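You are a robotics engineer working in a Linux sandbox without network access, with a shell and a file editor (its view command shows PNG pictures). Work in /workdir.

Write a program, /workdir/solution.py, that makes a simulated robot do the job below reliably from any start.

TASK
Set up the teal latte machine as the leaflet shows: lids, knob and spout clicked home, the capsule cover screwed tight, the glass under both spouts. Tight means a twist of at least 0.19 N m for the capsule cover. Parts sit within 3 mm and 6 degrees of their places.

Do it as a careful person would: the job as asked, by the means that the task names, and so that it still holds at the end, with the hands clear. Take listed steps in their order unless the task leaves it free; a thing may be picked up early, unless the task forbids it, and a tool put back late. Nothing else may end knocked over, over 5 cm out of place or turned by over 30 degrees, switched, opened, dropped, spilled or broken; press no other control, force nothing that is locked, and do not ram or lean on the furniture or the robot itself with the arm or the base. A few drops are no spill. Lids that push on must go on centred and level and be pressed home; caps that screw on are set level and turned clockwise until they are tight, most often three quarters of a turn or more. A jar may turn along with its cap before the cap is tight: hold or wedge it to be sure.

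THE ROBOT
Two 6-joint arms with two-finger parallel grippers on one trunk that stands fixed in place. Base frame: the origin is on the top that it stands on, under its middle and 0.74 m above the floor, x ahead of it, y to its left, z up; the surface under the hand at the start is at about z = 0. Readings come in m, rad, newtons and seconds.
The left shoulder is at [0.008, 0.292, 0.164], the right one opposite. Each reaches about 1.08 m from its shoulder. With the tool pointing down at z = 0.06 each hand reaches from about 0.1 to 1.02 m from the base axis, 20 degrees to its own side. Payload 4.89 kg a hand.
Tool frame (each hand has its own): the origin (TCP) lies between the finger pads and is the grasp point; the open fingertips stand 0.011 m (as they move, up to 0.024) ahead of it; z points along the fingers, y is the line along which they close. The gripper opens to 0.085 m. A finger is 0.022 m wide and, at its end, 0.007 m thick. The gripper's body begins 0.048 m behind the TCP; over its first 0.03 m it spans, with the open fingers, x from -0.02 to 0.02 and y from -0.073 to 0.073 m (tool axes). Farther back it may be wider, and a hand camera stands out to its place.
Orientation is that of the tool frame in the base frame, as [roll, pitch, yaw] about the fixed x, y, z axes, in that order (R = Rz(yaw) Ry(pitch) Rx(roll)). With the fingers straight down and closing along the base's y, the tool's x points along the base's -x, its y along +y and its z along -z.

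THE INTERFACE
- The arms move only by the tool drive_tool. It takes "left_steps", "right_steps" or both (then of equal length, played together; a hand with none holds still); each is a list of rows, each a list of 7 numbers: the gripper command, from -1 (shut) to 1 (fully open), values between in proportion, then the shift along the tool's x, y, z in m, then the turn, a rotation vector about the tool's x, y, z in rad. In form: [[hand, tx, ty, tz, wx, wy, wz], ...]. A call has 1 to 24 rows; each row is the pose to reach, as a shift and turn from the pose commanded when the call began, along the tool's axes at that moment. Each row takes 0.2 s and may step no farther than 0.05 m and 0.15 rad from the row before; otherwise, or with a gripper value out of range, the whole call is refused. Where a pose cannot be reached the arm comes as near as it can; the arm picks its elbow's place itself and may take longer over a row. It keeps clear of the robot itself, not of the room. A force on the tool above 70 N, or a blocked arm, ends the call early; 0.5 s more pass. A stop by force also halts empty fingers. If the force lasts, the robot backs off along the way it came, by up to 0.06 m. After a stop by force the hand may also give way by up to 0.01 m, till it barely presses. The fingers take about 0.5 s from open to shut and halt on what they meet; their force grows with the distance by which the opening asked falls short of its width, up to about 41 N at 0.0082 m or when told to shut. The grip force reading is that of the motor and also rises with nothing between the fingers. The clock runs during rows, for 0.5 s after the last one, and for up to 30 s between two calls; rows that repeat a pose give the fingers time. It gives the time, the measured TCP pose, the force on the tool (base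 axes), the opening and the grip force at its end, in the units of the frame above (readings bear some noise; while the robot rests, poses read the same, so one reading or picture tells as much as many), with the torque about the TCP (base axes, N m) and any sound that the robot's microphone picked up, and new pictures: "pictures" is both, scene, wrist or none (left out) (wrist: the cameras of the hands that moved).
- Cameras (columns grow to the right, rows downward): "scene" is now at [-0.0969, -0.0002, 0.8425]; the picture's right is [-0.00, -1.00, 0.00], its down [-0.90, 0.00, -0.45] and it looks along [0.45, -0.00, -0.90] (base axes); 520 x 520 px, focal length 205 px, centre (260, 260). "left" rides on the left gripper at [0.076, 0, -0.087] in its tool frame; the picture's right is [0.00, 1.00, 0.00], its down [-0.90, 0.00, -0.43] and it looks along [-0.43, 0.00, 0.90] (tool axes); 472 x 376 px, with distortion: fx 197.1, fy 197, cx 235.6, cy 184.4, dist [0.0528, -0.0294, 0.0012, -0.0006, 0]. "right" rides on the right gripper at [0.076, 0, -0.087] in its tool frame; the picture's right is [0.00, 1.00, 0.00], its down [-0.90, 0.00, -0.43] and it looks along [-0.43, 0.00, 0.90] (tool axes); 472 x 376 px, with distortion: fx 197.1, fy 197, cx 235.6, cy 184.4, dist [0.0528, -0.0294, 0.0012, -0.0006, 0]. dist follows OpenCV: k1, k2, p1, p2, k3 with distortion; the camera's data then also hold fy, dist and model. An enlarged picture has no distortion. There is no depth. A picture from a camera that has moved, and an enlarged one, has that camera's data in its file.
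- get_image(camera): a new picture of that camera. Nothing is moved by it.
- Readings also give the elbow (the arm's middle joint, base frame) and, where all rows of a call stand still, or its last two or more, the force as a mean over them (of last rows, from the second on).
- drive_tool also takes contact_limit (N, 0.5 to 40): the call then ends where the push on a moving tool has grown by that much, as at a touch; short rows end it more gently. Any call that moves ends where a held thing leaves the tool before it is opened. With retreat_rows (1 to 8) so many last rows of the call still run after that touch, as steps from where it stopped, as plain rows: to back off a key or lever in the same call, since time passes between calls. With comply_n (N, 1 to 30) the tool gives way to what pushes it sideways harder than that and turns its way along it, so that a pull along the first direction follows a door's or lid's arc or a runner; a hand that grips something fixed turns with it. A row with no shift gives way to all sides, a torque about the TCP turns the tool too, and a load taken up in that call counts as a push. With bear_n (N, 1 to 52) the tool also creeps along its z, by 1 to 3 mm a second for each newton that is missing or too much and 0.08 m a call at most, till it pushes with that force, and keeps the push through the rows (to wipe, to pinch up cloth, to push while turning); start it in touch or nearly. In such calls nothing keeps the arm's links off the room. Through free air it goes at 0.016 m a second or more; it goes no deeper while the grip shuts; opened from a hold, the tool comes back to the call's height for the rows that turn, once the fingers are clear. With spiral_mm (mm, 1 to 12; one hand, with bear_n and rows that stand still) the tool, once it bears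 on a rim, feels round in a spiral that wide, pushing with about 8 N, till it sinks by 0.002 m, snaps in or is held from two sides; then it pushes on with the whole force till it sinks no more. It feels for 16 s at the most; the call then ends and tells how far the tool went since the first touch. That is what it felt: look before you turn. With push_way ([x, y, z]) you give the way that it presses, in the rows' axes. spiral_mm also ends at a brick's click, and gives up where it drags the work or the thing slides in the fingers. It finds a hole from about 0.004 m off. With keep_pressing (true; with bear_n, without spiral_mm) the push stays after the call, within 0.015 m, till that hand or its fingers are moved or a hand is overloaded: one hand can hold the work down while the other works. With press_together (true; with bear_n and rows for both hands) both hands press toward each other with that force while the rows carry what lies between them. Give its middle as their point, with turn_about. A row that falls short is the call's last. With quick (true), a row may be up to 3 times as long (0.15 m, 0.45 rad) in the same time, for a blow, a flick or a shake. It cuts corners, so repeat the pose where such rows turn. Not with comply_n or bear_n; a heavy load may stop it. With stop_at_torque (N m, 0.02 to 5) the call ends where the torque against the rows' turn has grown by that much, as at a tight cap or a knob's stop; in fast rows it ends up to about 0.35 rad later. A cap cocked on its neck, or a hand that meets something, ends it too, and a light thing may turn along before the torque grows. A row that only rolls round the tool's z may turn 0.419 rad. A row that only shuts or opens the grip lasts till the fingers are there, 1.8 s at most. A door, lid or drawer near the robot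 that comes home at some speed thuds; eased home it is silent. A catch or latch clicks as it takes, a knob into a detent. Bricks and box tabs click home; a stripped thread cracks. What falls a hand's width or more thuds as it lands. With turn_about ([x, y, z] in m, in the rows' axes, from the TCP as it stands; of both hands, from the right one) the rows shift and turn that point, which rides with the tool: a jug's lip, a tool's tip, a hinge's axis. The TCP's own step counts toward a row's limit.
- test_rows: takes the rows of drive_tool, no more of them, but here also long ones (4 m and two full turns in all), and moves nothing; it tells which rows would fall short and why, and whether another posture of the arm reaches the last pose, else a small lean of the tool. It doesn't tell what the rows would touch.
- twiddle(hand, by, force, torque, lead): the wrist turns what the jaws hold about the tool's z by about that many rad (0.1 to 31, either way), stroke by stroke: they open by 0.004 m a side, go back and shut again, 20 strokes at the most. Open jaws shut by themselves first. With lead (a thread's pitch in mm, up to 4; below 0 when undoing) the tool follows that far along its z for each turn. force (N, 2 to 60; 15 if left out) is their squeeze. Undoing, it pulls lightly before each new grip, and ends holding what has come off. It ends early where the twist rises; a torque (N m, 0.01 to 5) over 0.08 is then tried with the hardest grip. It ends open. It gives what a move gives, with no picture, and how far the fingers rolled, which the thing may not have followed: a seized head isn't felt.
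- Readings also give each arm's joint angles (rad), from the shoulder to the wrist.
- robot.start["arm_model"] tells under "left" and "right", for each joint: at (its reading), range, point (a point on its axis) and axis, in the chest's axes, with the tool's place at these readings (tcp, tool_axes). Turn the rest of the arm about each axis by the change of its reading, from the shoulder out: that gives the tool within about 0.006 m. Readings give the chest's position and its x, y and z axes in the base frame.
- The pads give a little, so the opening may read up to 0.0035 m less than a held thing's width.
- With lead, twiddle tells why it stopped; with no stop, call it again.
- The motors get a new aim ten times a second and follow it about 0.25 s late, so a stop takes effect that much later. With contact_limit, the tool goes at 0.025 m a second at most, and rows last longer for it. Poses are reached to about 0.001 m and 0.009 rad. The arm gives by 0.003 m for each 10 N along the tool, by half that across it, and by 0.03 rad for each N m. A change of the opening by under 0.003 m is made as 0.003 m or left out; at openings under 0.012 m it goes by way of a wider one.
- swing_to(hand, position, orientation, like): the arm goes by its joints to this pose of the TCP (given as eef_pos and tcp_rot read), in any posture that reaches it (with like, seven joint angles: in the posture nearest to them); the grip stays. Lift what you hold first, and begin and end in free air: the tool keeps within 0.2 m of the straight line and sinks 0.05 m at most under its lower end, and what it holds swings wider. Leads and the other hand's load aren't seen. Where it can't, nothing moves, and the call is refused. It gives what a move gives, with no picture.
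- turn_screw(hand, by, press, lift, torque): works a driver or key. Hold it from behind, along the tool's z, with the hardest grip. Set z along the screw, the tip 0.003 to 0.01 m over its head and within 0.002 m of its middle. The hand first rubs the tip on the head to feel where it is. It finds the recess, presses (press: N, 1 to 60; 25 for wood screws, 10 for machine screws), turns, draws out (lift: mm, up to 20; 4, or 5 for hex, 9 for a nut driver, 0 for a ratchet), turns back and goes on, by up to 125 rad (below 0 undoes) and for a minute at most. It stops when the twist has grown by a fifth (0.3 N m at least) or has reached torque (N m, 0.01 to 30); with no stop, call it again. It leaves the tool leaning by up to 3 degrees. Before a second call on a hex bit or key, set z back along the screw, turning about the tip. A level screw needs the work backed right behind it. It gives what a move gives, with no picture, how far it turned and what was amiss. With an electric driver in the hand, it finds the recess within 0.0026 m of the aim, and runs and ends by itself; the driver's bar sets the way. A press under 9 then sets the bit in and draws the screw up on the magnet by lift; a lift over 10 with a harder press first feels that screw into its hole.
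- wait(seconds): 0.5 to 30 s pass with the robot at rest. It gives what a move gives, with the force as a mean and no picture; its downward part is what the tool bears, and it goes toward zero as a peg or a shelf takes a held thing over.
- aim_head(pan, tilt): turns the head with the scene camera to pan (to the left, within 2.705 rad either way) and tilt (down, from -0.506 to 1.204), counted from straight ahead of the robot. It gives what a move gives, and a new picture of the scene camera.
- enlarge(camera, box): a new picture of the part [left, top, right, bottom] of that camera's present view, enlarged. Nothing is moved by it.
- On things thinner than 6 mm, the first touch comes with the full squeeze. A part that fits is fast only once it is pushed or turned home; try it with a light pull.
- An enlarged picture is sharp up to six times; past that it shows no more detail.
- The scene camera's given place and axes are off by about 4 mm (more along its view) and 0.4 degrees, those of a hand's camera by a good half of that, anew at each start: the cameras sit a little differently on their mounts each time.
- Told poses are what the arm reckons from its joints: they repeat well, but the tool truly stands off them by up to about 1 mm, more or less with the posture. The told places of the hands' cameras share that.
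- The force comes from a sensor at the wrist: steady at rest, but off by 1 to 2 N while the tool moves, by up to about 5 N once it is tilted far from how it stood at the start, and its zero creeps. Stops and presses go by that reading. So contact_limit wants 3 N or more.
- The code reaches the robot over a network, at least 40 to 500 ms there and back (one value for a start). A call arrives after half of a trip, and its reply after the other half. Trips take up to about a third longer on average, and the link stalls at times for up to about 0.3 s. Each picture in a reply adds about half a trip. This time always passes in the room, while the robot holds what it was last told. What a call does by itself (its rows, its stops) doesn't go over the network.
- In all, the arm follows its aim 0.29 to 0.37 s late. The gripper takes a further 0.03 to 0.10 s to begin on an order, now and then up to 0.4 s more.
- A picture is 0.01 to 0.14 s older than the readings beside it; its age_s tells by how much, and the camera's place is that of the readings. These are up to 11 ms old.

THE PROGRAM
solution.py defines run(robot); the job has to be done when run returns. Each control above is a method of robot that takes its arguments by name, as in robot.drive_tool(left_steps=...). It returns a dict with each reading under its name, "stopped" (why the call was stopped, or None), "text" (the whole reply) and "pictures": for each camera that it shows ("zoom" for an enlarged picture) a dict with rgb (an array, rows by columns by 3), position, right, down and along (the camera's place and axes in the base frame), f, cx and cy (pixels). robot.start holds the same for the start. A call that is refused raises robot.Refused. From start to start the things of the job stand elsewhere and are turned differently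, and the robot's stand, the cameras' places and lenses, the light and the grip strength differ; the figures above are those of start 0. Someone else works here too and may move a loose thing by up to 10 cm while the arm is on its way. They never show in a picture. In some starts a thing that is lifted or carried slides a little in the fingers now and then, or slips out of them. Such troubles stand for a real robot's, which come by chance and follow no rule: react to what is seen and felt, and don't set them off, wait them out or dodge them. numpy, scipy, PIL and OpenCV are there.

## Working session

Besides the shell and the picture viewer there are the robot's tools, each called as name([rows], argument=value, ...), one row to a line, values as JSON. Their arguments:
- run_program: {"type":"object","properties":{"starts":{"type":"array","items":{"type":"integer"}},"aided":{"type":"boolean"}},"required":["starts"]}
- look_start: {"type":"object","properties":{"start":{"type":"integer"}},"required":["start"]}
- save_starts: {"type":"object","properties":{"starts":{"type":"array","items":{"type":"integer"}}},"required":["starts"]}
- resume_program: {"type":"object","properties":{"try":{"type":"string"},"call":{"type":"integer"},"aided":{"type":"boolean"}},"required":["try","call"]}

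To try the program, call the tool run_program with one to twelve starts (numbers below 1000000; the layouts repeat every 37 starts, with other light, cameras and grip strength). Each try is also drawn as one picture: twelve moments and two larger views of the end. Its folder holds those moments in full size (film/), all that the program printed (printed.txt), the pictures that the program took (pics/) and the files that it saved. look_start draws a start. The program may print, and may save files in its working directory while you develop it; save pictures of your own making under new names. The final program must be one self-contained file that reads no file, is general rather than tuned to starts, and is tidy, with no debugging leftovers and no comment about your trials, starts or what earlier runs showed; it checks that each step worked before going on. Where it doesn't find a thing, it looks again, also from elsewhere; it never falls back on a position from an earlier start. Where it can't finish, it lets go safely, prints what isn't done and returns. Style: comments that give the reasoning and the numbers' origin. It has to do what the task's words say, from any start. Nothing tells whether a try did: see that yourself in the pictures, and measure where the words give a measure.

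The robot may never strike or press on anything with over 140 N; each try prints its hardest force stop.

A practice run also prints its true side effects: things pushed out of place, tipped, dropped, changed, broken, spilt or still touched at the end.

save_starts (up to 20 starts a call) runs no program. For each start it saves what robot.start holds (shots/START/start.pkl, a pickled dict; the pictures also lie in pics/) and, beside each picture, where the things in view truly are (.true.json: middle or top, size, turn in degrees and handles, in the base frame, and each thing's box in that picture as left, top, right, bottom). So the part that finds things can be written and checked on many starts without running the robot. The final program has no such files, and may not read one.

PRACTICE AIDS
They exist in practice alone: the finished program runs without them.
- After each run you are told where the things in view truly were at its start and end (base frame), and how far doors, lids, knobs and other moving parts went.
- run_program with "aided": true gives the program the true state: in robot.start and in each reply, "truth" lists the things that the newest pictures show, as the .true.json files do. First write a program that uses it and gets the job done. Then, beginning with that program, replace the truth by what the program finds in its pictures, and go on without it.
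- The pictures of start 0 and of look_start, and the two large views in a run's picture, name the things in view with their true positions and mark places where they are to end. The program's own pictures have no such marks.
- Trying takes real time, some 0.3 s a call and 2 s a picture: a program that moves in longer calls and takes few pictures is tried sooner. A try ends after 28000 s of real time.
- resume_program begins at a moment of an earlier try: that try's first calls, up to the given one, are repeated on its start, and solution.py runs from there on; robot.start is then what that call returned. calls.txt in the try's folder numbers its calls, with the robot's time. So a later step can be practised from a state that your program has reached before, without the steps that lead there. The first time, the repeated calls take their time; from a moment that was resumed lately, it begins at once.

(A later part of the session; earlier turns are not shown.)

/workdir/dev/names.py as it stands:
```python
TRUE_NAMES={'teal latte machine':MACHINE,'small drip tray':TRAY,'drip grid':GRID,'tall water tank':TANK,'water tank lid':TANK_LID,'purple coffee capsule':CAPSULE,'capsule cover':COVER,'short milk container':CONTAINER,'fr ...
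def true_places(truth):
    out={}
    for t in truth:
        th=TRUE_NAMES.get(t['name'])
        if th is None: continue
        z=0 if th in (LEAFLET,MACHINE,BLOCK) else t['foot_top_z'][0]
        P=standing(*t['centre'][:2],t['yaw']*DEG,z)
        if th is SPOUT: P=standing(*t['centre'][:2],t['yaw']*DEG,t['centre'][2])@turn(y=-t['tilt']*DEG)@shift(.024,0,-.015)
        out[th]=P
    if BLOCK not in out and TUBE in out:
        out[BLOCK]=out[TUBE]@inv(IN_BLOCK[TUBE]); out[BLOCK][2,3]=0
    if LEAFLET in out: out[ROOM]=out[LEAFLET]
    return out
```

```bash
cd /workdir && cat src/h_plan.py src/i_look.py
```

```text
# --------------------------------------------------------------- planning

# rest: the idle arm's joints. grip: the number of the grip, tool: its pose in the part's frame.
# spot: where on the bench the part goes (None: into its seat), spin: how it is turned there.
Plan = namedtuple('Plan', 'cost part hand rest grip tool spot spin')

# Room between each finger and a part, on the way to it and from it.
PLAY = 6 * MM
# The tray is let into its bay this far out, so that the fingers stay in front of the machine.
TRAY_OUT = 26 * MM
# An idle arm holds its hand high: (pan in degrees towards the middle, lift, elbow).
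RESTS = np.array([(pan * DEG, lift, elbow, lift + elbow, math.pi / 2, 0) for pan, lift, elbow in
                  ((0, -.25, 1.7), (0, -.7, 1.95), (-25, -.25, 1.7), (-25, -.7, 1.95), (20, -.15, 1.55), (25, -.7, 1.95),
                   (0, -.15, 1.35), (0, -1.05, 2.05), (25, -1.05, 2.05), (50, -1.05, 2.05), (20, .15, .9),
                   (45, -.1, 1.), (45, .25, .75), (45, -.4, 1.1), (60, -.05, .75), (60, .3, .5), (75, 0, .6))])


def opened(width):
    return min(.085, width + 2 * PLAY)


def chain(corners, count):
    """Poses along the straight lines between these."""
    return [corners[0]] + [between(a, b, k / count) for a, b in zip(corners, corners[1:]) for k in range(1, count + 1)]


def hover(part, pose, tool):
    """The tool above its grip on a part, with the fingertips 35 mm higher than the part."""
    tool = pose @ tool
    return raised(tool, part.shape.heights(pose)[1] + .035 - apply(tool, (0, 0, fingertip(.085)))[2])


def backed(tool):
    """The tool drawn back so far that its fingers are clear of what they held."""
    return tool @ shift(z=-.05)


class Planner(Cell):
    """Works out which hand takes a part, how, and what has to make way first."""

    def __init__(self, robot):
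        super().__init__(robot)
        self.failures = Counter()

    def loose(self, places):
        return {part: places[part] for part in PARTS if part in places and part not in self.seated + list(IN_BLOCK)}

    def seat_of(self, part, host=None):
        """Where the hand lets go of a part, by its host's place or by this pose of the host."""
        seat = (self.places[part.host] if host is None else host) @ part.seat
        return seat @ shift(y=-TRAY_OUT) if part is TRAY else seat

    def way_in(self, part, goal):
        """A part's poses on its way to a goal: where it is looked at, just before it enters, and there."""
        def off(front, height):
            return shift(*self.places[MACHINE][:3, :3] @ (0, -front, height)) @ goal

        if on_bench(part, goal):
            return [raised(goal, .04), raised(goal, 4 * MM), goal]
        if part is GLASS:
            # It slides in from the front: the milk spout passes only 5 mm over its rim.
            return [off(.08, 2.5 * MM), off(0, 2.5 * MM), goal]
        # The hand is too tall to lift the grid straight over the tray, under the machine's head.
        return [off(.02 * (part is GRID), part.depth + .035), off(0, part.depth + 3 * MM), goal]

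    def tray_push(self, hand, places):
        """The shut fingers' poses above the tray's front, before it, and where it is home; or None."""
        machine, fingers = self.places[MACHINE], hand_balls(0)[0]
        ways = []
        for lean, spin in itertools.product((12, 22), (0, 45, -45, 90, -90)):
            tool = tool_at((3 * MM, 0, .018), 90 * DEG, lean * DEG, 0) @ turn(z=spin * DEG)
            middles = apply(tool, fingers[:, :3])
            foremost = (middles[:, 1] + fingers[:, 3])[middles[:, 2] < .032].max()
            ways.append([machine @ shift(0, -.082 - foremost - front, height) @ tool
                         for front, height in ((TRAY_OUT + 6 * MM, .05), (TRAY_OUT + 6 * MM, 0), (0, 0))])
        space = Space(hand, without(places, TRAY), self.other(hand), None)
        gaps = space.line_gaps([chain(way, 3) for way in ways], 0)
        return ways[gaps.argmax()] if gaps.max() > 3 * MM else None

    def fingertip_press(self, hand, part):
        """The shut fingers' poses above a part's top and on it; or None."""
        top, ways = apply(self.places[part], (0, 0, part.height)), []
        for tilt, yaw in itertools.product((0, 12, -12, 25, -25), range(0, 360, 30)):
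            # A tilted hand presses with the lower corner of its pads, 11 mm off their middle.
            tool = tool_at(top, yaw * DEG, tilt * DEG, 0) @ shift(x=-11 * MM * np.sign(tilt))
            ways.append([raised(tool, .03), tool])
        gaps = Space(hand, without(self.places, part), self.other(hand), self.other(hand).joints).line_gaps(ways, 0)
        costs = np.arange(len(ways)) // 12 + .2 * np.abs(hand.solve([way[0] for way in ways]) - hand.joints).sum(1)
        costs = np.where(gaps > 3 * MM, costs + .01 / np.maximum(gaps, 1e-4), np.inf)
        return ways[costs.argmin()] if np.isfinite(costs.min()) else None

    def rests(self, hand):
        """The postures in which this arm may idle, its present one first."""
        rests = RESTS[self.space(hand, beside=False).gaps(RESTS, .085, hand.load) > .012]
        return sorted(rests, key=lambda rest: np.abs(rest - hand.joints).max() > .05) or [hand.joints]

    def options(self, part, places, line):
        """For each hand and each grip that has room along line(tool): the cost, the part's turn, and the line."""
        out = {}
        for hand in self.hands:
            space = Space(hand, without(places, part), self.other(hand), None)
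            for index, grip in enumerate(part.grips):
                lines = [line(spin @ grip.tool) for spin in part.turns]
                gaps = space.line_gaps(lines, opened(grip.width))
                pan, _, elbow, _, _, roll = hand.solve([poses[-1] for poses in lines]).T
                strain = .15 * np.abs(roll) + 3 * np.maximum(np.abs(elbow - 1.7) - .7, 0) + 1.5 * np.maximum(pan - .8, 0)
                costs = np.where(gaps > 2.5 * MM, .02 / np.maximum(gaps, 1e-4) + strain, np.inf)
                best = costs.argmin()
                if np.isfinite(costs[best]):
                    out[hand, index] = costs[best], part.turns[best], lines[best]
        return out

    def takes(self, part, places):
        pose = places[part]
        return self.options(part, places, lambda tool: chain([hover(part, pose, tool), pose @ tool], 3))

    def puts(self, part, goal, places):
        way = chain(self.way_in(part, goal), 3)
        hulls = np.array([apply(pose, part.shape.hull) for pose in way])
        if clearance(hulls, self.loose(without(places, part))).min() < 4 * MM:
            return {}
        out = self.options(part, places, lambda tool: [pose @ tool for pose in way] + [backed(goal @ tool)])
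        if on_bench(part, goal):
            return out
        # The cover is turned about the tool's axis, and a push across that axis bends the wrist.
        steepest = 0 if part is COVER else 15 if part.catch and part not in IN_BLOCK else 90
        hands = [hand for hand in self.hands if part is not TRAY or self.tray_push(hand, places)]
        return {(hand, index): option for (hand, index), option in out.items()
                if hand in hands and part.grips[index].tilt <= steepest}

    def plan(self, part, spot=None):
        """The best way to take a part from its place to this spot, or else to its seat; or None."""
        goal = self.seat_of(part) if spot is None else spot
        takes, puts = self.takes(part, self.places), self.puts(part, goal, self.places)
        beside = {hand: [(rest, Space(hand, {}, self.other(hand), rest)) for rest in self.rests(self.other(hand))]
                  for hand in self.hands}
        plans = []
        for hand, index in filter(puts.get, takes):
            grip, take, put = part.grips[index], takes[hand, index], puts[hand, index]
            cost = take[0] + put[0] + grip.cost + self.failures[part, hand, index] ** 2 + self.failures[part, hand]
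            joints = hand.solve(take[2] + put[2])
            clear = ((order, rest) for order, (rest, space) in enumerate(beside[hand])
                     if space.gaps(joints, .085).min() > 5 * MM)
            plans += [Plan(cost + .3 * order, part, hand, rest, index, take[1] @ grip.tool, spot, put[1] @ inv(take[1]))
                      for order, rest in itertools.islice(clear, 2)]
        for plan in sorted(plans, key=lambda plan: plan.cost)[:8]:
            hand = plan.hand
            above, entry = hand.solve([hover(part, self.places[part], plan.tool),
                                       self.way_in(part, goal @ plan.spin)[0] @ plan.tool])
            there, back = (Space(hand, places, self.other(hand), plan.rest)
                           for places in (self.places, without(self.places, part)))
            if (there.route(hand.joints, above, .085) is not None
                    and back.route(above, entry, part.grips[plan.grip].width, (part, inv(plan.tool))) is not None):
                return plan
        return None

    def spots(self, part, here):
        """Poses on the bench where a part may wait, the roomiest and those nearest to this pose first."""
        others = without(self.places, part, BENCH)
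        points = np.array([(x, y, .01) for x in np.arange(.1, .53, .02) for y in np.arange(-.44, .47, .02)])
        room = clearance(points, others) - part.radius
        for hand in self.hands:
            # The shoulder sweeps 0.22 m round the arm's foot.
            room = np.minimum(room, np.hypot(*(points - hand.base * hand.mirror)[:, :2].T) - .2 - part.radius / 2)
        # The lane in front of the bay stays free for the tray, the grid and the glass.
        machine = self.places.get(MACHINE, np.eye(4))
        u, v = apply(inv(machine), points)[:, :2].T
        room = np.minimum(room, np.maximum(np.abs(u) - .06, -v - .17) - part.radius)
        away = np.hypot(*(points - here[:3, 3])[:, :2].T)
        merit = np.minimum(room, .07) - .04 * away
        for _ in range(5):
            best = points[merit.argmax()]
            if room[merit.argmax()] < .015:
                return
            for yaw in (0, 90, 45, -45) if part.period and len(part.turns) < 3 else (0,):
                yield standing(*best[:2], yaw_of(machine) + yaw * DEG)
            merit[np.hypot(*(points - best)[:, :2].T) < .07] = -1

    def aside(self, part, helps):
        """A plan that sets a loose part down on a free spot where it helps; or None."""
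        if self.takes(part, self.places):
            for spot in self.spots(part, self.places[part]):
                plan = helps({**self.places, part: spot}) and self.plan(part, spot)
                if plan:
                    return plan
        return None

    def parking(self, hand):
        """A pose on the bench at which this hand can set down what it holds; or None."""
        part, space = hand.load[0], self.space(hand)
        for spot in self.spots(part, hand.load_pose):
            lines = [[hand.carrying_to(pose @ spin) for pose in self.way_in(part, spot)] for spin in part.turns]
            gaps = space.line_gaps([line + [backed(line[-1])] for line in lines], opened(hand.width))
            if gaps.max() > 2.5 * MM:
                return spot @ part.turns[gaps.argmax()]
        return None

    def detour(self, part):
        """A plan for a move to a free spot that brings this part nearer to its seat; or None.

        The part itself may wait there, turned for a better grip, or what stands in its way.
        """
        goal = self.seat_of(part)

        def direct(places):
            return bool(self.takes(part, places).keys() & self.puts(part, goal, places).keys())

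        def by_a_spot(places):
            return bool(self.takes(part, places) and self.puts(part, goal, places))

        loose = self.loose(without(self.places, part))
        if part not in IN_BLOCK and by_a_spot(self.places):
            plan = self.aside(part, direct)
            if plan:
                return plan
        # What is in the way shows when the loose parts are put back, the farthest first, on a bare bench.
        places, blocking = without(self.places, *loose), []
        works = direct if direct(places) else by_a_spot
        ends = np.array([self.places[part][:2, 3], goal[:2, 3]])
        nearest = sorted(loose, key=lambda other: np.hypot(*(ends - loose[other][:2, 3]).T).min())
        for other in nearest[::-1] if works(places) else ():
            if works({**places, other: loose[other]}):
                places[other] = loose[other]
            else:
                blocking.insert(0, other)
        # If those are hemmed in themselves, their neighbours go first.
        for other in blocking + [other for other in nearest[:4] if blocking and other not in blocking]:
            plan = self.aside(other, lambda after: works({**places, other: after[other]}))
            if plan:
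                return plan
        return None


# -------------------------------------------------------------- surveying

# A square of the bench, to be searched in one picture, and the places of such squares.
PATCH = Thing('patch', Shape().mark(110, 110, 0, 10).mark(55, 55, 0, 10))
PATCHES = [shift(x, y) for x in (.1, .3, .5) for y in (-.42, -.22, -.02, .18, .36, .54)]
# From this merit on, a guess is worth a close look.
HUNCH = .33


class Surveyor(Planner):
    """Finds the things: the scene camera gives hunches, which a hand's camera confirms."""

    def __init__(self, robot):
        super().__init__(robot)
        self.ready = False
        self.unfound = set()

    def retire(self, *hands):
        for hand in hands:
            self.travel(hand, self.rests(hand)[0])

    # --- looking

    def middle_view(self):
        """The scene camera's view of the middle of the bench, up to the leaflet's height."""
        return self.look(None, [(x, y, z) for x, z in ((.2, 0), (.72, .38)) for y in (-.3, .32)], 0)

    def tiles(self):
        """The scene camera's view of the whole bench, in six pictures that overlap."""
        return [self.look(None, [(x + a, y + b, 0) for a in (-.17, .17) for b in (-.19, .19)], 0)
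                for x in (.15, .45) for y in (-.34, .02, .38)]

    def glance(self, thing, pose, hands, margin):
        """A picture of a thing by the first of these cameras that has it in sight as it stands; or None."""
        for hand in hands:
            view = self.outlook(hand)
            sight = view.pose[:3, 3] - pose[:3, 3]
            # At six times, a hand's camera has 1.8 pixels to the millimetre at 0.65 m.
            near = hand is None or norm(sight) < min(.65, 1.5 * sight[2])
            if near and visible(view, thing.shape, pose) > .9:
                return self.look(hand, apply(pose, thing.shape.hull), margin)
        return None

    def eye_at(self, hand, point, distance, heading, slant):
        """The tool pose from which the hand's camera looks at this point, this far off the vertical.

        The point is put 15 degrees above the picture's middle, where the fingers don't hide it.
        """
        sight = unit(hand.camera.on_carrier[:3, :3] @ (0, -math.tan(15 * DEG), 1))
        tool = turn(z=heading) @ turn(y=math.pi - slant + math.asin(-sight[0]))
        return shift(*point) @ tool @ shift(*-(hand.camera.on_carrier[:3, 3] + distance * sight))

    def go_and_see(self, hand, thing, pose, margin, headings=np.arange(8) * 45 * DEG, distance=.38):
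        """A picture of a thing from the place that shows most of it for the least way; or None."""
        self.retire(self.other(hand))
        points = apply(pose, thing.shape.hull)
        # Seen from 24 degrees off the vertical, both the top and the sides of a thing show well.
        slants, headings = np.transpose(list(itertools.product(np.array([24, 12, 36]) * DEG, headings)))
        joints = hand.solve([self.eye_at(hand, (points.min(0) + points.max(0)) / 2, distance, heading, slant)
                             for slant, heading in zip(slants, headings)])
        free = self.space(hand).gaps(joints, hand.width, hand.load) > .025
        ways = np.abs(joints - hand.joints) @ (1, 1, 1, .5, .5, .3) + 4 * np.abs(slants - 24 * DEG)
        merits = {k: visible(self.outlook(hand, joints[k]), thing.shape, pose) - .02 * ways[k]
                  for k in np.flatnonzero(free)}
        for k in sorted(merits, key=merits.get, reverse=True)[:3]:
            if merits[k] > .2 and self.route(hand, joints[k]) is not None:
                self.travel(hand, joints[k])
                return self.look(hand, points, margin)
        return None

    def close_look(self, thing, pose, margin):
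        """A picture of a thing by a hand's camera, a free and near one if it can be; or None."""
        hands = sorted(self.hands, key=lambda hand: (bool(hand.load), norm(hand.base * hand.mirror - pose[:3, 3])))
        return (self.glance(thing, pose, hands, margin)
                or next(filter(None, (self.go_and_see(hand, thing, pose, margin) for hand in hands)), None))

    # --- the cameras' mounts

    def calibrate(self, hand):
        """Find how the hand's camera really sits, from views of the machine from three sides."""
        machine = self.places[MACHINE]
        headings = yaw_of(machine) + (90 - hand.mirror[1] * np.array([0, -80, 80])) * DEG
        views = list(filter(None, (self.go_and_see(hand, MACHINE, machine, .02, heading + np.array([0, -.3, .3]), .33)
                                   for heading in headings)))
        terms = [(view, MACHINE.shape, lambda x, view=view: inv(view.told @ nudge(x[6:])) @ machine @ nudge(x[:6]))
                 for view in views]
        spread = np.r_[10 * MM, 10 * MM, .3 * MM, .03 * DEG, .03 * DEG, 1.5 * DEG, [3.5 * MM] * 3, [.25 * DEG] * 3]
        x = fit(terms, np.zeros(12), spread, (20, 14, 10, 7, 5, 3, 2, 1.2, .8, .8))[0]
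        hand.camera.mount[:] = x[6:]
        self.places[MACHINE] = machine @ nudge(x[:6])
        if len(views) < 2 or min(support([view], MACHINE.shape, self.places[MACHINE], 1.2 * MM) for view in views) < .35:
            raise Trouble(f'the {hand.side} camera does not show the machine where it was found')

    def get_bearings(self):
        """Find the machine and the leaflet, and by the machine how the three cameras sit."""
        for thing in (MACHINE, LEAFLET, ROOM):
            self.places.pop(thing, None)
        views = [self.middle_view()]
        for hand in (*self.hands, None):
            for worth, thing, pose in candidates([MACHINE, LEAFLET], views):
                if worth > FOUND and vacant(thing, pose, self.places):
                    self.places.setdefault(thing, pose)
            if MACHINE in self.places and LEAFLET in self.places:
                break
            if hand is None:
                raise Trouble('the machine and its leaflet are not both in sight')
            self.retire(hand)
            views = [self.middle_view(), self.look(hand, [(.2, -.5, 0), (.2, .5, 0), (.7, 0, .4)], 0)]
        self.places[ROOM] = self.places[LEAFLET]
        # The hunches keep the shoulders off the tall things while the hands go round the machine.
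        self.hunches = []
        self.suspect(self.tiles())
        for hand in self.hands:
            self.calibrate(hand)
        self.retire(*self.hands)
        view, machine = self.middle_view(), self.places[MACHINE]
        mount, met, _ = fit([(view, MACHINE.shape, lambda x: inv(view.told @ nudge(x)) @ machine)], np.zeros(6),
                            [4 * MM, 4 * MM, 6 * MM] + [.4 * DEG] * 3, (20, 14, 8, 5, 3, 2, 1.2, 1))
        if met < .4:
            raise Trouble('the scene camera does not show the machine where the hands saw it')
        self.scene.mount[:] = mount
        self.places[ROOM] = self.places[LEAFLET] = refit(
            [view], LEAFLET.shape, self.places[LEAFLET], np.r_[6 * MM, 6 * MM, .5 * MM, .05 * DEG, .05 * DEG, .5 * DEG],
            (10, 7, 5, 3, 2))[0]
        self.ready = True

    # --- keeping track

    def suspect(self, views):
        self.hunches += [(thing, pose) for worth, thing, pose in candidates(self.missing(), views) if worth > HUNCH]

    def review(self):
        """Someone else works here too: see that what stands loose, and is in sight, has stayed where it was."""
        for thing, pose in without(self.places, BENCH, MAST, LEAFLET, ROOM).items():
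            view = on_bench(thing, pose) and self.glance(thing, pose, [*self.hands, None], .015)
            if view:
                found, met, _ = judge([view], thing, pose)
                if met < .4 or norm(found[:3, 3] - pose[:3, 3]) > 5 * MM:
                    self.lose(thing, pose)

    def follow_hunches(self):
        """Take a close look at each hunch, and keep what that shows."""
        while hunches := self.open_hunches():
            thing, pose = hunches[0]
            view = self.close_look(thing, pose, .04)
            self.tried.append((thing, pose))
            if not view:
                continue
            view.places = without(self.with_seated({**self.places, thing: pose}), thing)
            worth, thing, found = identify(view, self.missing(), (thing, pose))
            # Far from the picture's middle, only a very good fit is taken without a second look.
            aside = norm((found - pose)[:2, 3]) > .015
            if worth > (.7 if aside else FOUND):
                self.places[thing] = found
                self.with_seated(self.places)
            elif aside and worth > HUNCH:
                self.hunches.insert(0, (thing, found))

    def survey(self, part):
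        """Know where everything is. What has been searched for in vain is searched for again when its turn comes."""
        if self.ready:
            self.review()
        else:
            self.get_bearings()
        self.follow_hunches()
        sought = set(self.missing()) - self.unfound | {MACHINE, part}
        for patch in [None] + sorted(PATCHES, key=lambda patch: min(norm(patch[:3, 3] - point) for point in self.trail)):
            if not sought & set(self.missing()):
                break
            if patch is None:
                self.retire(*[hand for hand in self.hands if not hand.load])
            self.suspect([self.middle_view(), *self.tiles()] if patch is None
                         else list(filter(None, [self.close_look(PATCH, patch, .03)])))
            self.follow_hunches()
        self.hunches, self.tried, self.unfound = [], [], set(self.missing())
        for thing in {MACHINE, part} & self.unfound:
            self.failures[thing] += 1
            raise Trouble(f'the {thing.name} is nowhere to be seen')
```

```bash
cd /workdir && cat src/j_job.py dev/log.py tools/build.py tools/dv.py
```

```text
# ---------------------------------------------------------------- the job

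# How far a thing may be from where it is thought to be: shift (m) and turn (rad), in its own axes.
IN_SEAT = np.array([1.5 * MM, 1.5 * MM, .7 * MM, .15 * DEG, .15 * DEG, .7 * DEG])
AT_MOUTH = np.array([1 * MM, 1 * MM, .05 * MM, .01 * DEG, .01 * DEG, .2 * DEG])
LET_GO = np.array([2 * MM, 2 * MM, 1.5 * MM, 1.5 * DEG, 1.5 * DEG, 2 * DEG])
# Between the pads, in level axes with y from pad to pad: as it was taken, and after it has slid.
IN_HAND = np.array([.4 * MM, .6 * MM, .5 * MM, .4 * DEG, .3 * DEG, .5 * DEG])
SLID = np.array([2 * MM, .6 * MM, 2 * MM, .4 * DEG, 2.5 * DEG, .5 * DEG])
# A shape that lies right has 0.6 to 0.9 of its edges met, one that lies wrong less than half.
SEEN = .5
# Where a part lands on its seat's rim, it is tried here (m), in steps smaller than the tightest fit.
PECKS = [(0, 0), (0, 0)] + [(r * MM * math.cos(a), r * MM * math.sin(a)) for r, count in ((.8, 6), (1.6, 10), (2.4, 14))
                            for a in np.arange(count) * 2 * math.pi / count]


class Job(Surveyor):

    # --- measuring

    def measure(self, hand, part):
        """Put a loose part's place right by a close look, or give it up if it isn't there."""
        pose = self.places[part]
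        view = self.look(hand, apply(pose, part.shape.hull))
        self.places[part], met = locate(view, part, pose)
        if met < SEEN:
            self.lose(part, pose)
            raise Trouble(f'the {part.name} does not show where it was')

    def measure_load(self, hand):
        """See how the load sits in the fingers; it may have slid anywhere between the pads."""
        part, pose = hand.load[0], hand.load_pose
        view = self.look(hand, apply(pose, part.shape.hull), .02)
        pads = hand.pose @ shift(z=fingertip(hand.width) - 7 * MM)
        slid = [pads @ shift(x * MM, 0, z * MM) @ inv(pads) @ pose
                for x in np.arange(-12, 13, 2) for z in np.arange(-8, 23, 2)]
        slid.sort(key=lambda guess: -support([view], part.shape, guess, 1.5 * MM))
        apart = [pose]
        for guess in slid:
            if len(apart) < 7 and min(norm((guess - other)[:3, 3]) for other in apart) > 2.5 * MM:
                apart.append(guess)
        pads[:3, :3] = turn(z=math.atan2(-pads[0, 1], pads[1, 1]))[:3, :3]
        fits = [refit([view], part.shape, guess, spread, (2.5, 1.5, 1, .8, .8), pads)
                for guess, spread in [(pose, IN_HAND)] + [(guess, SLID) for guess in apart]]
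        # Of two fits that are alike the shorter slide is the likelier, and no slide is likelier still.
        found, met = max(fits[1:], key=lambda result: result[1] - 8 * norm((result[0] - pose)[:3, 3]))
        if met < fits[0][1] + .05:
            found, met = fits[0]
        if met < .45:
            raise Trouble(f'the {part.name} does not sit in the fingers as it was taken')
        hand.load = part, inv(hand.pose) @ found

    def measure_seat(self, hand, part):
        """The seat as this camera sees it from here.

        The load is measured from the same place, so the errors of camera and arm cancel out.
        """
        host = self.places[part.host]
        reach = max(part.radius + .015, .045)
        mouth = apply(host @ part.seat, [(x, y, part.depth) for x in (-reach, reach) for y in (-reach, reach)])
        view = self.look(hand, mouth, 0)
        found, met = refit([view], part.host.shape, host, IN_SEAT)
        if met < .4:
            self.lose(MACHINE, self.places[MACHINE])
            raise Trouble(f'the {part.host.name} does not show where it was')
        close, met = refit([view], part.socket, found, AT_MOUTH, (1.2, .8, .8))
        return self.seat_of(part, close if met > SEEN else found)

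    # --- taking

    def take(self, plan):
        part, hand, width = plan.part, plan.hand, plan.part.grips[plan.grip].width
        self.travel(self.other(hand), plan.rest)
        self.travel(hand, hover(part, self.places[part], plan.tool))
        self.jaws(hand, opened(width))
        self.measure(hand, part)
        self.go(hand, hover(part, self.places[part], plan.tool))
        self.go(hand, self.places[part] @ plan.tool, contact_limit=5)
        # Someone may have moved it meanwhile, so the last look comes just before the fingers shut.
        self.measure(hand, part)
        pose = self.places[part]
        self.settle(hand, pose @ plan.tool, within=.4 * MM)
        # The capsule is thin and gets half the squeeze.
        self.jaws(hand, width - (4 * MM if part is CAPSULE else 10 * MM))
        if not (hand.opening + MM < hand.width < width + 2 * MM):
            self.jaws(hand, opened(width))
            self.lose(part, pose)
            raise Trouble(f'the fingers did not meet the {part.name}')
        hand.load = part, inv(hand.pose) @ self.places.pop(part)
        self.go(hand, hover(part, pose, plan.tool), .012)
        self.measure_load(hand)

    # --- placing

    def set_down(self, hand, spot):
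        """Lower the load onto this spot of the bench, till it touches, and let go."""
        part = hand.load[0]
        self.travel(hand, hand.carrying_to(self.way_in(part, spot)[0]))
        self.line(hand, hand.carrying_to(raised(spot, -.02)), 3 * MM, contact_limit=4)
        self.let_go(hand)
        self.places[part] = shift(*self.places[part][:2, 3] - spot[:2, 3]) @ spot

    def put(self, plan):
        part, hand = plan.part, plan.hand
        self.travel(hand, hand.carrying_to(self.way_in(part, self.seat_of(part) @ plan.spin)[0]))
        self.measure_load(hand)
        goal = self.measure_seat(hand, part) @ plan.spin
        self.insert(hand, part, goal)
        try:
            if part is COVER:
                self.screw(hand)
            elif part.catch:
                # The pads hold some 25 N along them before they slide.
                self.press(hand, 18)
        finally:
            # Whatever goes wrong now, a pull at the part would take its host along.
            self.let_go(hand)
        self.places[part] = goal
        self.finish(hand, part, shift(*self.places[MACHINE][:3, 1] * TRAY_OUT * (part is TRAY)) @ goal)

    def finish(self, hand, part, home):
        """Bring a part that has entered its seat to this pose, and check it."""
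        if part is TRAY:
            self.slide_tray(hand)
        elif part.catch and part is not COVER and not self.clicked:
            self.press_with_fingertips(hand, part)
        self.places[part] = home
        self.check(hand, part, home)

    def insert(self, hand, part, goal):
        """Lower the load till it lies in its seat, or on its catch. Where it meets the rim, try beside."""
        def entered():
            return hand.load_pose[2, 3] - goal[2, 3] < part.catch + 2 * MM

        # A push on the rim of a wide part would tip it in the fingers; a thin stem may rub as it goes in.
        limit = 7 if part in (TUBE, KNOB, SPOUT) else 4
        for offset in PECKS:
            _, entry, there = self.way_in(part, shift(*offset) @ goal)
            self.go(hand, hand.carrying_to(entry), 8 * MM, contact_limit=5)
            self.settle(hand, hand.carrying_to(entry), hand.load[1][:3, 3])
            self.line(hand, hand.carrying_to(raised(there, -3 * MM)), 1.5 * MM, contact_limit=limit)
            if not entered():
                self.measure_load(hand)
            if entered():
                return
            self.go(hand, raised(hand.pose, entry[2, 3] - hand.load_pose[2, 3]), 5 * MM)
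        raise Trouble(f'the {part.name} does not go into its seat')

    def press(self, hand, force):
        """Push down till there is a click or this force. The arm gives, so that 3 mm add 7 N."""
        start, free, asked = hand.pose, hand.force[2], 0
        while not self.clicked and hand.force[2] - free < force and asked < (force / 2 + 3) * MM:
            asked += 3 * MM
            if self.drive(hand, [raised(hand.pose, -k * MM) for k in (1, 2, 3, 3, 3)])['stopped']:
                return
        if asked:
            # Rows count from the pose that was asked for: this only takes the strain off the arm.
            self.line(hand, raised(hand.pose, asked - (start[2, 3] - hand.pose[2, 3])), 4 * MM)

    def press_with_fingertips(self, hand, part):
        """Push a part home from above, with more than the 45 N that the stiffest catch takes."""
        way = self.fingertip_press(hand, part)
        if way is None:
            raise Trouble(f'no room to press the {part.name} home')
        self.jaws(hand, 0)
        self.travel(hand, way[0])
        for _ in range(2):
            self.go(hand, raised(way[1], 6 * MM), contact_limit=5)
            self.line(hand, raised(way[1], -4 * MM), 1.5 * MM, contact_limit=4)
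            self.press(hand, 50)
            self.go(hand, way[0])
            if self.clicked:
                return

    def screw(self, hand):
        """Turn the cover till it is tight: 0.3 N m, half as much again as is asked for."""
        rolled = 0
        for _ in range(4):
            text = self.call('twiddle', hand=hand.side, by=6.3, force=25, torque=.3, lead=2)['text']
            rolled += float(re.search(r'rolled: ([-\d.]+)', text)[1])
            if 'torque asked' in text:
                break
        self.clicked = 'torque asked' in text and rolled > 1.5 * math.pi
        if not self.clicked:
            # Tight after less than three quarters of a turn, it sits cocked; never tight, it has missed the thread.
            self.call('twiddle', hand=hand.side, by=-min(rolled, 9) - 2, force=25, lead=-2)
            raise Trouble('the capsule cover has not run down its thread')

    def let_go(self, hand):
        if hand.load:
            self.places[hand.load[0]], hand.load = hand.load_pose, None
        self.jaws(hand, opened(hand.width + MM))
        self.go(hand, backed(hand.pose), .012)

    def slide_tray(self, hand):
        way = self.tray_push(hand, self.places)
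        if way is None:
            raise Trouble('no room to push the drip tray in')
        above, before, home = way
        self.jaws(hand, 0)
        self.travel(hand, above)
        self.go(hand, before, contact_limit=5)
        self.line(hand, between(before, home, 1.12), 2.5 * MM, contact_limit=5)
        self.go(hand, between(hand.pose, before, .3))
        self.go(hand, raised(hand.pose, .06))

    def check(self, hand, part, goal):
        """See that a part has stayed in its seat, if need be by a second look from elsewhere."""
        if hand.opening < .01:
            self.jaws(hand, .085)
        # The cover's handle may have come to point anywhere.
        spins = part.turns[:12] if part is COVER else [np.eye(4)]
        view = self.look(hand, apply(goal, part.shape.hull))
        for again in (False, True):
            view = again and self.go_and_see(hand, part, goal, .012, distance=.25) or view
            found, met = max((refit([view], part.shape, goal @ spin, LET_GO) for spin in spins), key=lambda fit: fit[1])
            off = inv(goal) @ found
            # Without a click, only its height can tell that a part is past its catch. The cover has to be tight.
            past = not part.catch or part is not COVER and off[2, 3] < part.catch / 2
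            askew = lean_of(off) if len(part.turns) > 2 else norm(rotvec(off))
            placed = met > .4 and norm(off[:3, 3]) < 3 * MM and askew < 4.5 * DEG
            if placed and past or self.clicked and (placed or again):
                # What looks the same turned by half counts as unturned, since further seats go by its axes.
                seat = self.places[part.host] @ part.seat
                self.places[part] = seat @ turn(z=yaw_of(inv(seat) @ found) * (part is COVER))
                self.seated.append(part)
                return
        self.places[part] = found
        if met < SEEN:
            self.lose(part, goal)
        raise Trouble(f'the {part.name} does not sit in its place')

    # --- the whole job

    def back_off(self):
        """Bring a hand that is among things out into free air: up, back along itself, or out of the bay."""
        for hand in self.hands:
            space = self.space(hand)
            if space.gaps(hand.joints, hand.width, hand.load)[0] < .015 or hand.pose[2, 3] < .12:
                ways = [.07 * UP, -.07 * hand.pose[:3, 2], (-.07, 0, 2 * MM)]
                lines = [chain([hand.pose, shift(*way) @ hand.pose], 5)[1:] for way in ways]
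                best = max(lines, key=lambda line: space.gaps(hand.solve(line), hand.width, hand.load).sum())
                self.line(hand, best[-1], .01, contact_limit=10)

    def choose(self, part):
        """The plan that puts a part in, or that makes way for it; if need be, with both arms out of the way."""
        for _ in range(2):
            if plan := self.plan(part) or self.detour(part):
                return plan
            self.retire(*self.hands)
        return None

    def home_of(self, part):
        """Where a part that has entered its seat, and is not held, has to end; or None."""
        for spin in part.turns if part in self.places else ():
            seat = self.places[part.host] @ part.seat
            x, y, z = apply(inv(seat), self.places[part][:3, 3])
            if (abs(x) < 4 * MM and -4 * MM - TRAY_OUT * (part is TRAY) < y < 4 * MM and z < part.catch + 3 * MM
                    and norm(rotvec(inv(seat @ spin) @ self.places[part])) < 10 * DEG):
                return seat @ spin
        return None

    def install(self, part):
        """Take a part to its seat and bring it home, setting aside what is in the way."""
        plan, tries, troubled, self.clicked = None, 0, False, False
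        for _ in range(14):
            try:
                if troubled:
                    self.back_off()
                troubled = False
                self.survey(part)
                tries += 1
                # What will not go home at the second time is taken out and put in afresh.
                if plan and (home := self.home_of(part)) is not None and (self.clicked or tries < 3):
                    return self.finish(plan.hand, part, home)
                if not (plan and plan.hand.load):
                    plan, tries = self.choose(part), 1
                    if not plan:
                        break
                    self.take(plan)
                # What has failed twice in the hand is set down, to be taken afresh.
                if tries > 2 and plan.part not in IN_BLOCK and (spot := self.parking(plan.hand)) is not None:
                    self.set_down(plan.hand, spot)
                elif plan.spot is not None:
                    self.set_down(plan.hand, plan.spot @ plan.spin)
                else:
                    return self.put(plan)
            except Trouble as trouble:
                print(f'Trouble: {trouble}.')
                troubled = True
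                if plan:
                    self.failures.update([(plan.part, plan.hand, plan.grip), (plan.part, plan.hand)])
                if max(self.failures[MACHINE], self.failures[part]) > 2:
                    break
        raise Trouble(f'the {part.name} could not be fitted')

    def wind_up(self):
        """Set down what is still held, and bring the hands clear."""
        self.wary |= bool(self.missing())
        for hand in sorted(self.hands, key=lambda hand: not hand.load):
            try:
                self.back_off()
                if hand.load and (spot := self.parking(hand)) is not None:
                    self.set_down(hand, spot)
                self.retire(hand)
            except Trouble as trouble:
                print(f'Trouble: {trouble}.')


def run(robot):
    job = Job(robot)
    try:
        for part in PARTS:
            job.install(part)
    except Trouble as trouble:
        print(f'Giving up: {trouble}.')
    finally:
        job.wind_up()
    left = [part.name for part in PARTS if part not in job.seated]
    print(f'Not fitted: {", ".join(left)}.' if left else 'The latte machine is set up.')

import pickle, traceback, os, builtins, time as _time
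from PIL import Image as _Image
np.set_printoptions(precision=2,suppress=True,linewidth=200)
DEV={'truth':{},'n':0,'log':[],'job':None,'fits':[],'t':0,'notes':[]}
os.makedirs('fits',exist_ok=True)
_TR=open('trace.txt','w')
def trace(*a): builtins.print(*a,file=_TR,flush=True)
def print(*a):
    trace('>>>',*a); builtins.print(f"#{DEV['n']}",*a)
SHAPES={id(t.shape):t for t in TRUE_NAMES.values()}
SOCKETS={id(p.socket):p for p in PARTS}
class _Robot:
    def __init__(s,robot): s.robot=robot; s.start=robot.start; s.Refused=robot.Refused
    def __getattr__(s,control):
        def f(**a):
            DEV['n']+=1; r=getattr(s.robot,control)(**a); DEV['last']=r; return r
        return f
_call=Cell.call
def _logged(self,control,**a):
    DEV['job']=self; DEV['last']=None
    try: return _call(self,control,**a)
    finally:
        if DEV['last']: _note(self,control,a,DEV['last'])
def _note(self,control,a,r):
    DEV['t']=r.get('time',DEV['t'])
    for t in r.get('truth') or []:
        o=DEV['truth'].get(t['name']); DEV['truth'][t['name']]=t
        th=TRUE_NAMES.get(t['name'])
        if o and th in self.places and th not in self.seated and DEV.get('stage')!='slide_tray' and norm(np.subtract(o['centre'],t['centre']))>.004 and norm(np.subtract(t['centre'][:2],self.places[th][:2,3]))>(.03 if th is SPOUT else .006): print(f"TRUTH MOVED {t['name']} {o['centre']} -> {t['centre']} tilt {t.get('tilt')}")
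    extra=[l for l in r['text'].split('\n') if l and not l.startswith(('left_','right_','time','chest','head pan','left:','right:','zoom','scene','left joints allow','right joints allow'))]
    h=[x for x in self.hands if x.side+'_steps' in a or a.get('hand')==x.side]
    if h and (r['stopped'] or extra or control!='drive_tool' or DEV.get('all')):
        h=h[0]; txt=' | '.join(extra).replace('the force on the tool changed by as much as was asked; the commanded pose now lies on the row\'s line, as far along as the tool got','TOUCH')
        trace(f"    #{DEV['n']} t={r['time']:.0f} {control} {h.side} p={h.pose[:3,3]*1e3} F={h.force} M={np.array(r[h.side+'_moment'])} w={h.width*1e3:.1f} ff={r[h.side+'_finger_force']}", txt[:330])
    for k,p in r['pictures'].items():
        DEV['log'].append(dict(p,n=DEV['n'],kind=k,cam=a.get('camera'),truth=dict(DEV['truth']),seen=[t['name'] for t in r.get('truth') or []],stage=DEV.get('stage'),
            places={t.name:P.copy() for t,P in self.places.items()},seated=[t.name for t in self.seated],scene_mount=self.scene.mount.copy(),
            hunches=[(t.name,P.copy()) for t,P in self.hunches],
            hands={x.side:dict(pose=x.pose.copy(),joints=x.joints.copy(),width=x.width,mount=x.camera.mount.copy(),on_carrier=x.camera.on_carrier,load=x.load and (x.load[0].name,x.load[1].copy())) for x in self.hands}))
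        DEV['log'][-1]['rgb']=cv2.imencode('.png',p['rgb'])[1]
Cell.call=_logged
def _vs(thing,T):
    tr=true_places(DEV['truth'].values()).get(thing)
    return '' if tr is None else f"vs truth {(T[:3,3]-tr[:3,3])*1e3} {wrap(yaw_of(T)-yaw_of(tr),thing.period or 1e-9)/DEG:.1f}"
def _save(v,shape,T,label):
    im=v.rgb.copy()
    for p in v.edges(shape,inv(v.pose)@T)[1]: cv2.circle(im,tuple(np.round(p*8).astype(int)),6,(255,0,0),-1,cv2.LINE_AA,3)
    cv2.putText(im,f"{DEV['n']} {label}",(3,14),0,.5,(255,255,0),1,cv2.LINE_AA)
    _Image.fromarray(im).save(f"fits/{DEV['n']:04d}_{label[:-5].replace(' ','_')}.jpg",quality=85)
_refit=refit
def refit(views,shape,pose,spread,*a,**k):
    new,met=_refit(views,shape,pose,spread,*a,**k)
    if DEV.get('stage') in ('measure','measure_load','measure_seat','check'): DEV['fits'].append((views[-1],shape,pose,new,met))
    return new,met
_cands=candidates
def candidates(things,views):
    t0=_time.process_time(); out=_cands(things,views)
    trace(f"    #{DEV['n']} search {len(things)} things, {len(views)} views, {_time.process_time()-t0:.1f} s")
    for m,t,T in out[:16]:
        if m>.3: trace(f"        {m:.2f} {t.name} {T[:3,3]*1e3} lean {lean_of(T)/DEG:.0f} {_vs(t,T)}")
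    return out
_ident=identify
def identify(view,things,hunch):
    m,t,T=out=_ident(view,things,hunch)
    trace(f"    #{DEV['n']} identify {hunch[0].name} -> {m:.2f} {t.name} {T[:3,3]*1e3} lean {lean_of(T)/DEG:.0f} {_vs(t,T)}")
    _save(view,t.shape,T,f"{t.name} {m:.2f}")
    return out
_judge=judge
def judge(views,thing,pose):
    r=_judge(views,thing,pose)
    if DEV.get('stage')=='review': trace(f"    #{DEV['n']} review {DEV['log'][-1]['cam']} {thing.name} met {r[1]:.2f} moved {norm(r[0][:3,3]-pose[:3,3])*1e3:.1f}", 'DOUBT' if r[1]<.4 or norm(r[0][:3,3]-pose[:3,3])>.005 else '')
    return r
def _flush():
    F=DEV['fits']; DEV['fits']=[]
    for key in dict.fromkeys((id(f[0]),id(f[1])) for f in F):
        G=[f for f in F if (id(f[0]),id(f[1]))==key]; v,shape,_,new,met=max(G,key=lambda f:f[4]); pose=G[0][2]; key=key[1]
        if DEV.get('was')=='measure_load' and met<G[0][4]+.05: v,shape,_,new,met=G[0]
        thing=SHAPES.get(key) or SOCKETS[key].host; name=thing.name+('' if key in SHAPES else ' socket')
        trace(f"    #{DEV['n']} {DEV.get('was')} {name} met {met:.2f} moved {(new[:3,3]-pose[:3,3])*1e3} {rotvec(inv(pose)@new)/DEG}",_vs(thing,new))
        _save(v,shape,new,f"{name} {met:.2f}")
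def _wrap(name,announce,flush=False,after=None):
    f=getattr(Job,name,None)
    if f is None: return
    def g(self,*a,**k):
        d=[x.name if isinstance(x,Thing) else x.side if isinstance(x,Hand) else f"{x.part.name} [{x.hand.side} cost {x.cost:.1f} tilt {math.asin(np.clip(x.tool[2,0],-1,1))/-DEG:.0f} w {x.part.grips[x.grip].width*1e3:.0f}{' BENCH' if x.spot is not None else ''}]" if isinstance(x,Plan) else '' for x in a]
        if announce: trace(f"#{DEV['n']} t={DEV['t']:.0f} == {name}",*d)
        old=DEV.get('stage'); DEV['stage']=name; was=DEV.get('all')
        if name in ('press',): DEV['all']=True
        if flush: DEV['fits']=[]
        try: return f(self,*a,**k)
        finally:
            DEV['stage']=old; DEV['all']=was; DEV['was']=name
            if flush: _flush()
            if after: after(self,*a)
    setattr(Job,name,g)
def _short(self,hand,part,goal=None):
    if hand.load and goal is not None: trace(f"    {part.name}: load - goal {(hand.load_pose[:3,3]-goal[:3,3])*1e3} F={hand.force}")
def _cal(self,hand=None):
    c=hand.camera if hand else self.scene
    if MACHINE in self.places: trace('    mount',c.mount[:3]*1e3,c.mount[3:]/DEG,'machine',_vs(MACHINE,self.places[MACHINE]),'leaflet',_vs(LEAFLET,self.places.get(LEAFLET,np.eye(4))))
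for _n in ('take','put','finish','set_down','slide_tray','press_with_fingertips','screw','back_off','detour','go_and_see','lose','wind_up','tiles'): _wrap(_n,True)
for _n in ('calibrate','get_bearings'): _wrap(_n,True,after=_cal)
for _n in ('review','follow_hunches'): _wrap(_n,False)
for _n in ('measure','measure_load','measure_seat','check'): _wrap(_n,False,True)
for _n in ('insert','press'): _wrap(_n,False,after=_short)
_run=run
def run(robot):
    for t in robot.start.get('truth') or []: DEV['truth'][t['name']]=t
    try: _run(_Robot(robot))
    except Exception:
        trace(traceback.format_exc()); builtins.print(traceback.format_exc()[-600:])
    pickle.dump(DEV['log'],open('log.pkl','wb'))
    job=DEV['job']
    if DEV['truth']:
        job.call('get_image',camera='scene')
        TP=true_places(DEV['truth'].values()); W={MACHINE:TP[MACHINE]}; bad=[]
        for p in PARTS:
            W[p]=W[p.host]@p.seat; d=inv(W[p])@TP[p]; yaw=wrap(yaw_of(d),p.period if len(p.turns)<3 else 1e-9)/DEG
            trace('final',p.name,d[:3,3]*1e3,round(yaw,1))
            if norm(d[:3,3])>.0025 or abs(yaw)>4: bad.append(f"{p.name} {norm(d[:3,3])*1e3:.1f} mm {yaw:.0f} deg")
        builtins.print('off:',bad if len(bad)<4 else len(bad))
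    builtins.print(f"calls {DEV['n']} time {DEV['t']:.0f} cpu {_time.process_time():.0f}")
import sys,glob
parts=sorted(glob.glob('/workdir/src/*.py'))+['/workdir/dev/%s.py'%n for n in sys.argv[1:]]
open('/workdir/solution.py','w').write(''.join(open(p).read() for p in parts))
compile(open('/workdir/solution.py').read(),'solution.py','exec')
print('built',sum(1 for _ in open('/workdir/solution.py')),'lines')
import sys,pickle,glob,os
sys.path.insert(0,'/workdir/tools')
for _f in sorted(glob.glob('/workdir/src/*.py')):
    exec(compile(open(_f).read(),_f,'exec'))
from mont import mont
from PIL import Image
np.set_printoptions(precision=2,suppress=True,linewidth=170)
def draw(view,items,scale=1,label='',reach=None):
    im=cv2.resize(view.rgb,None,fx=scale,fy=scale,interpolation=cv2.INTER_CUBIC).copy()
    for shape,seen in items:
        s,px,n,d,w=view.edges(shape,seen)
        for p in px:
            cv2.circle(im,tuple(np.round(((p+.5)*scale-.5)*8).astype(int)),6,(255,0,0),-1,cv2.LINE_AA,3)
    cv2.putText(im,label,(3,12),0,.42,(255,255,0),1,cv2.LINE_AA)
    return Image.fromarray(im)
exec(open('/workdir/dev/names.py').read())
BY_NAME={t.name:t for t in PARTS+[MACHINE,BLOCK,LEAFLET,ROOM,BENCH,MAST]}
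def load_log(run):
    L=pickle.load(open(glob.glob(f'/workdir/runs/{run}*/log.pkl')[0],'rb'))
    for p in L: p['rgb']=cv2.imdecode(p['rgb'],cv2.IMREAD_UNCHANGED)
    return L
class Fake:
    def __init__(s,i=0): s.start=pickle.load(open(f'/workdir/shots/{i}/start.pkl','rb'))
def job_at(p,start=0):
    j=Job(Fake(start)); j.places={BY_NAME[k]:v for k,v in p['places'].items()}
    for h in j.hands:
        d=p['hands'][h.side]; h.pose=d['pose']; h.joints=d['joints']; h.width=d['width']; h.camera.mount[:]=d['mount']; h.camera.on_carrier=d.get('on_carrier',h.camera.on_carrier); h.load=d['load'] and (BY_NAME[d['load'][0]],d['load'][1])
    j.seated=[BY_NAME[n] for n in p.get('seated',[])]
    j.scene.mount[:]=p.get('scene_mount',0)
    if p['cam']=='scene': j.scene.on_carrier=Camera(p,np.eye(4)).on_carrier
    return j
def view_of(p,j=None):
    j=j or job_at(p); h=[h for h in j.hands if h.side==p['cam']]; h=h[0] if h else None
    return j,h,j.outlook(h,picture=p)
```

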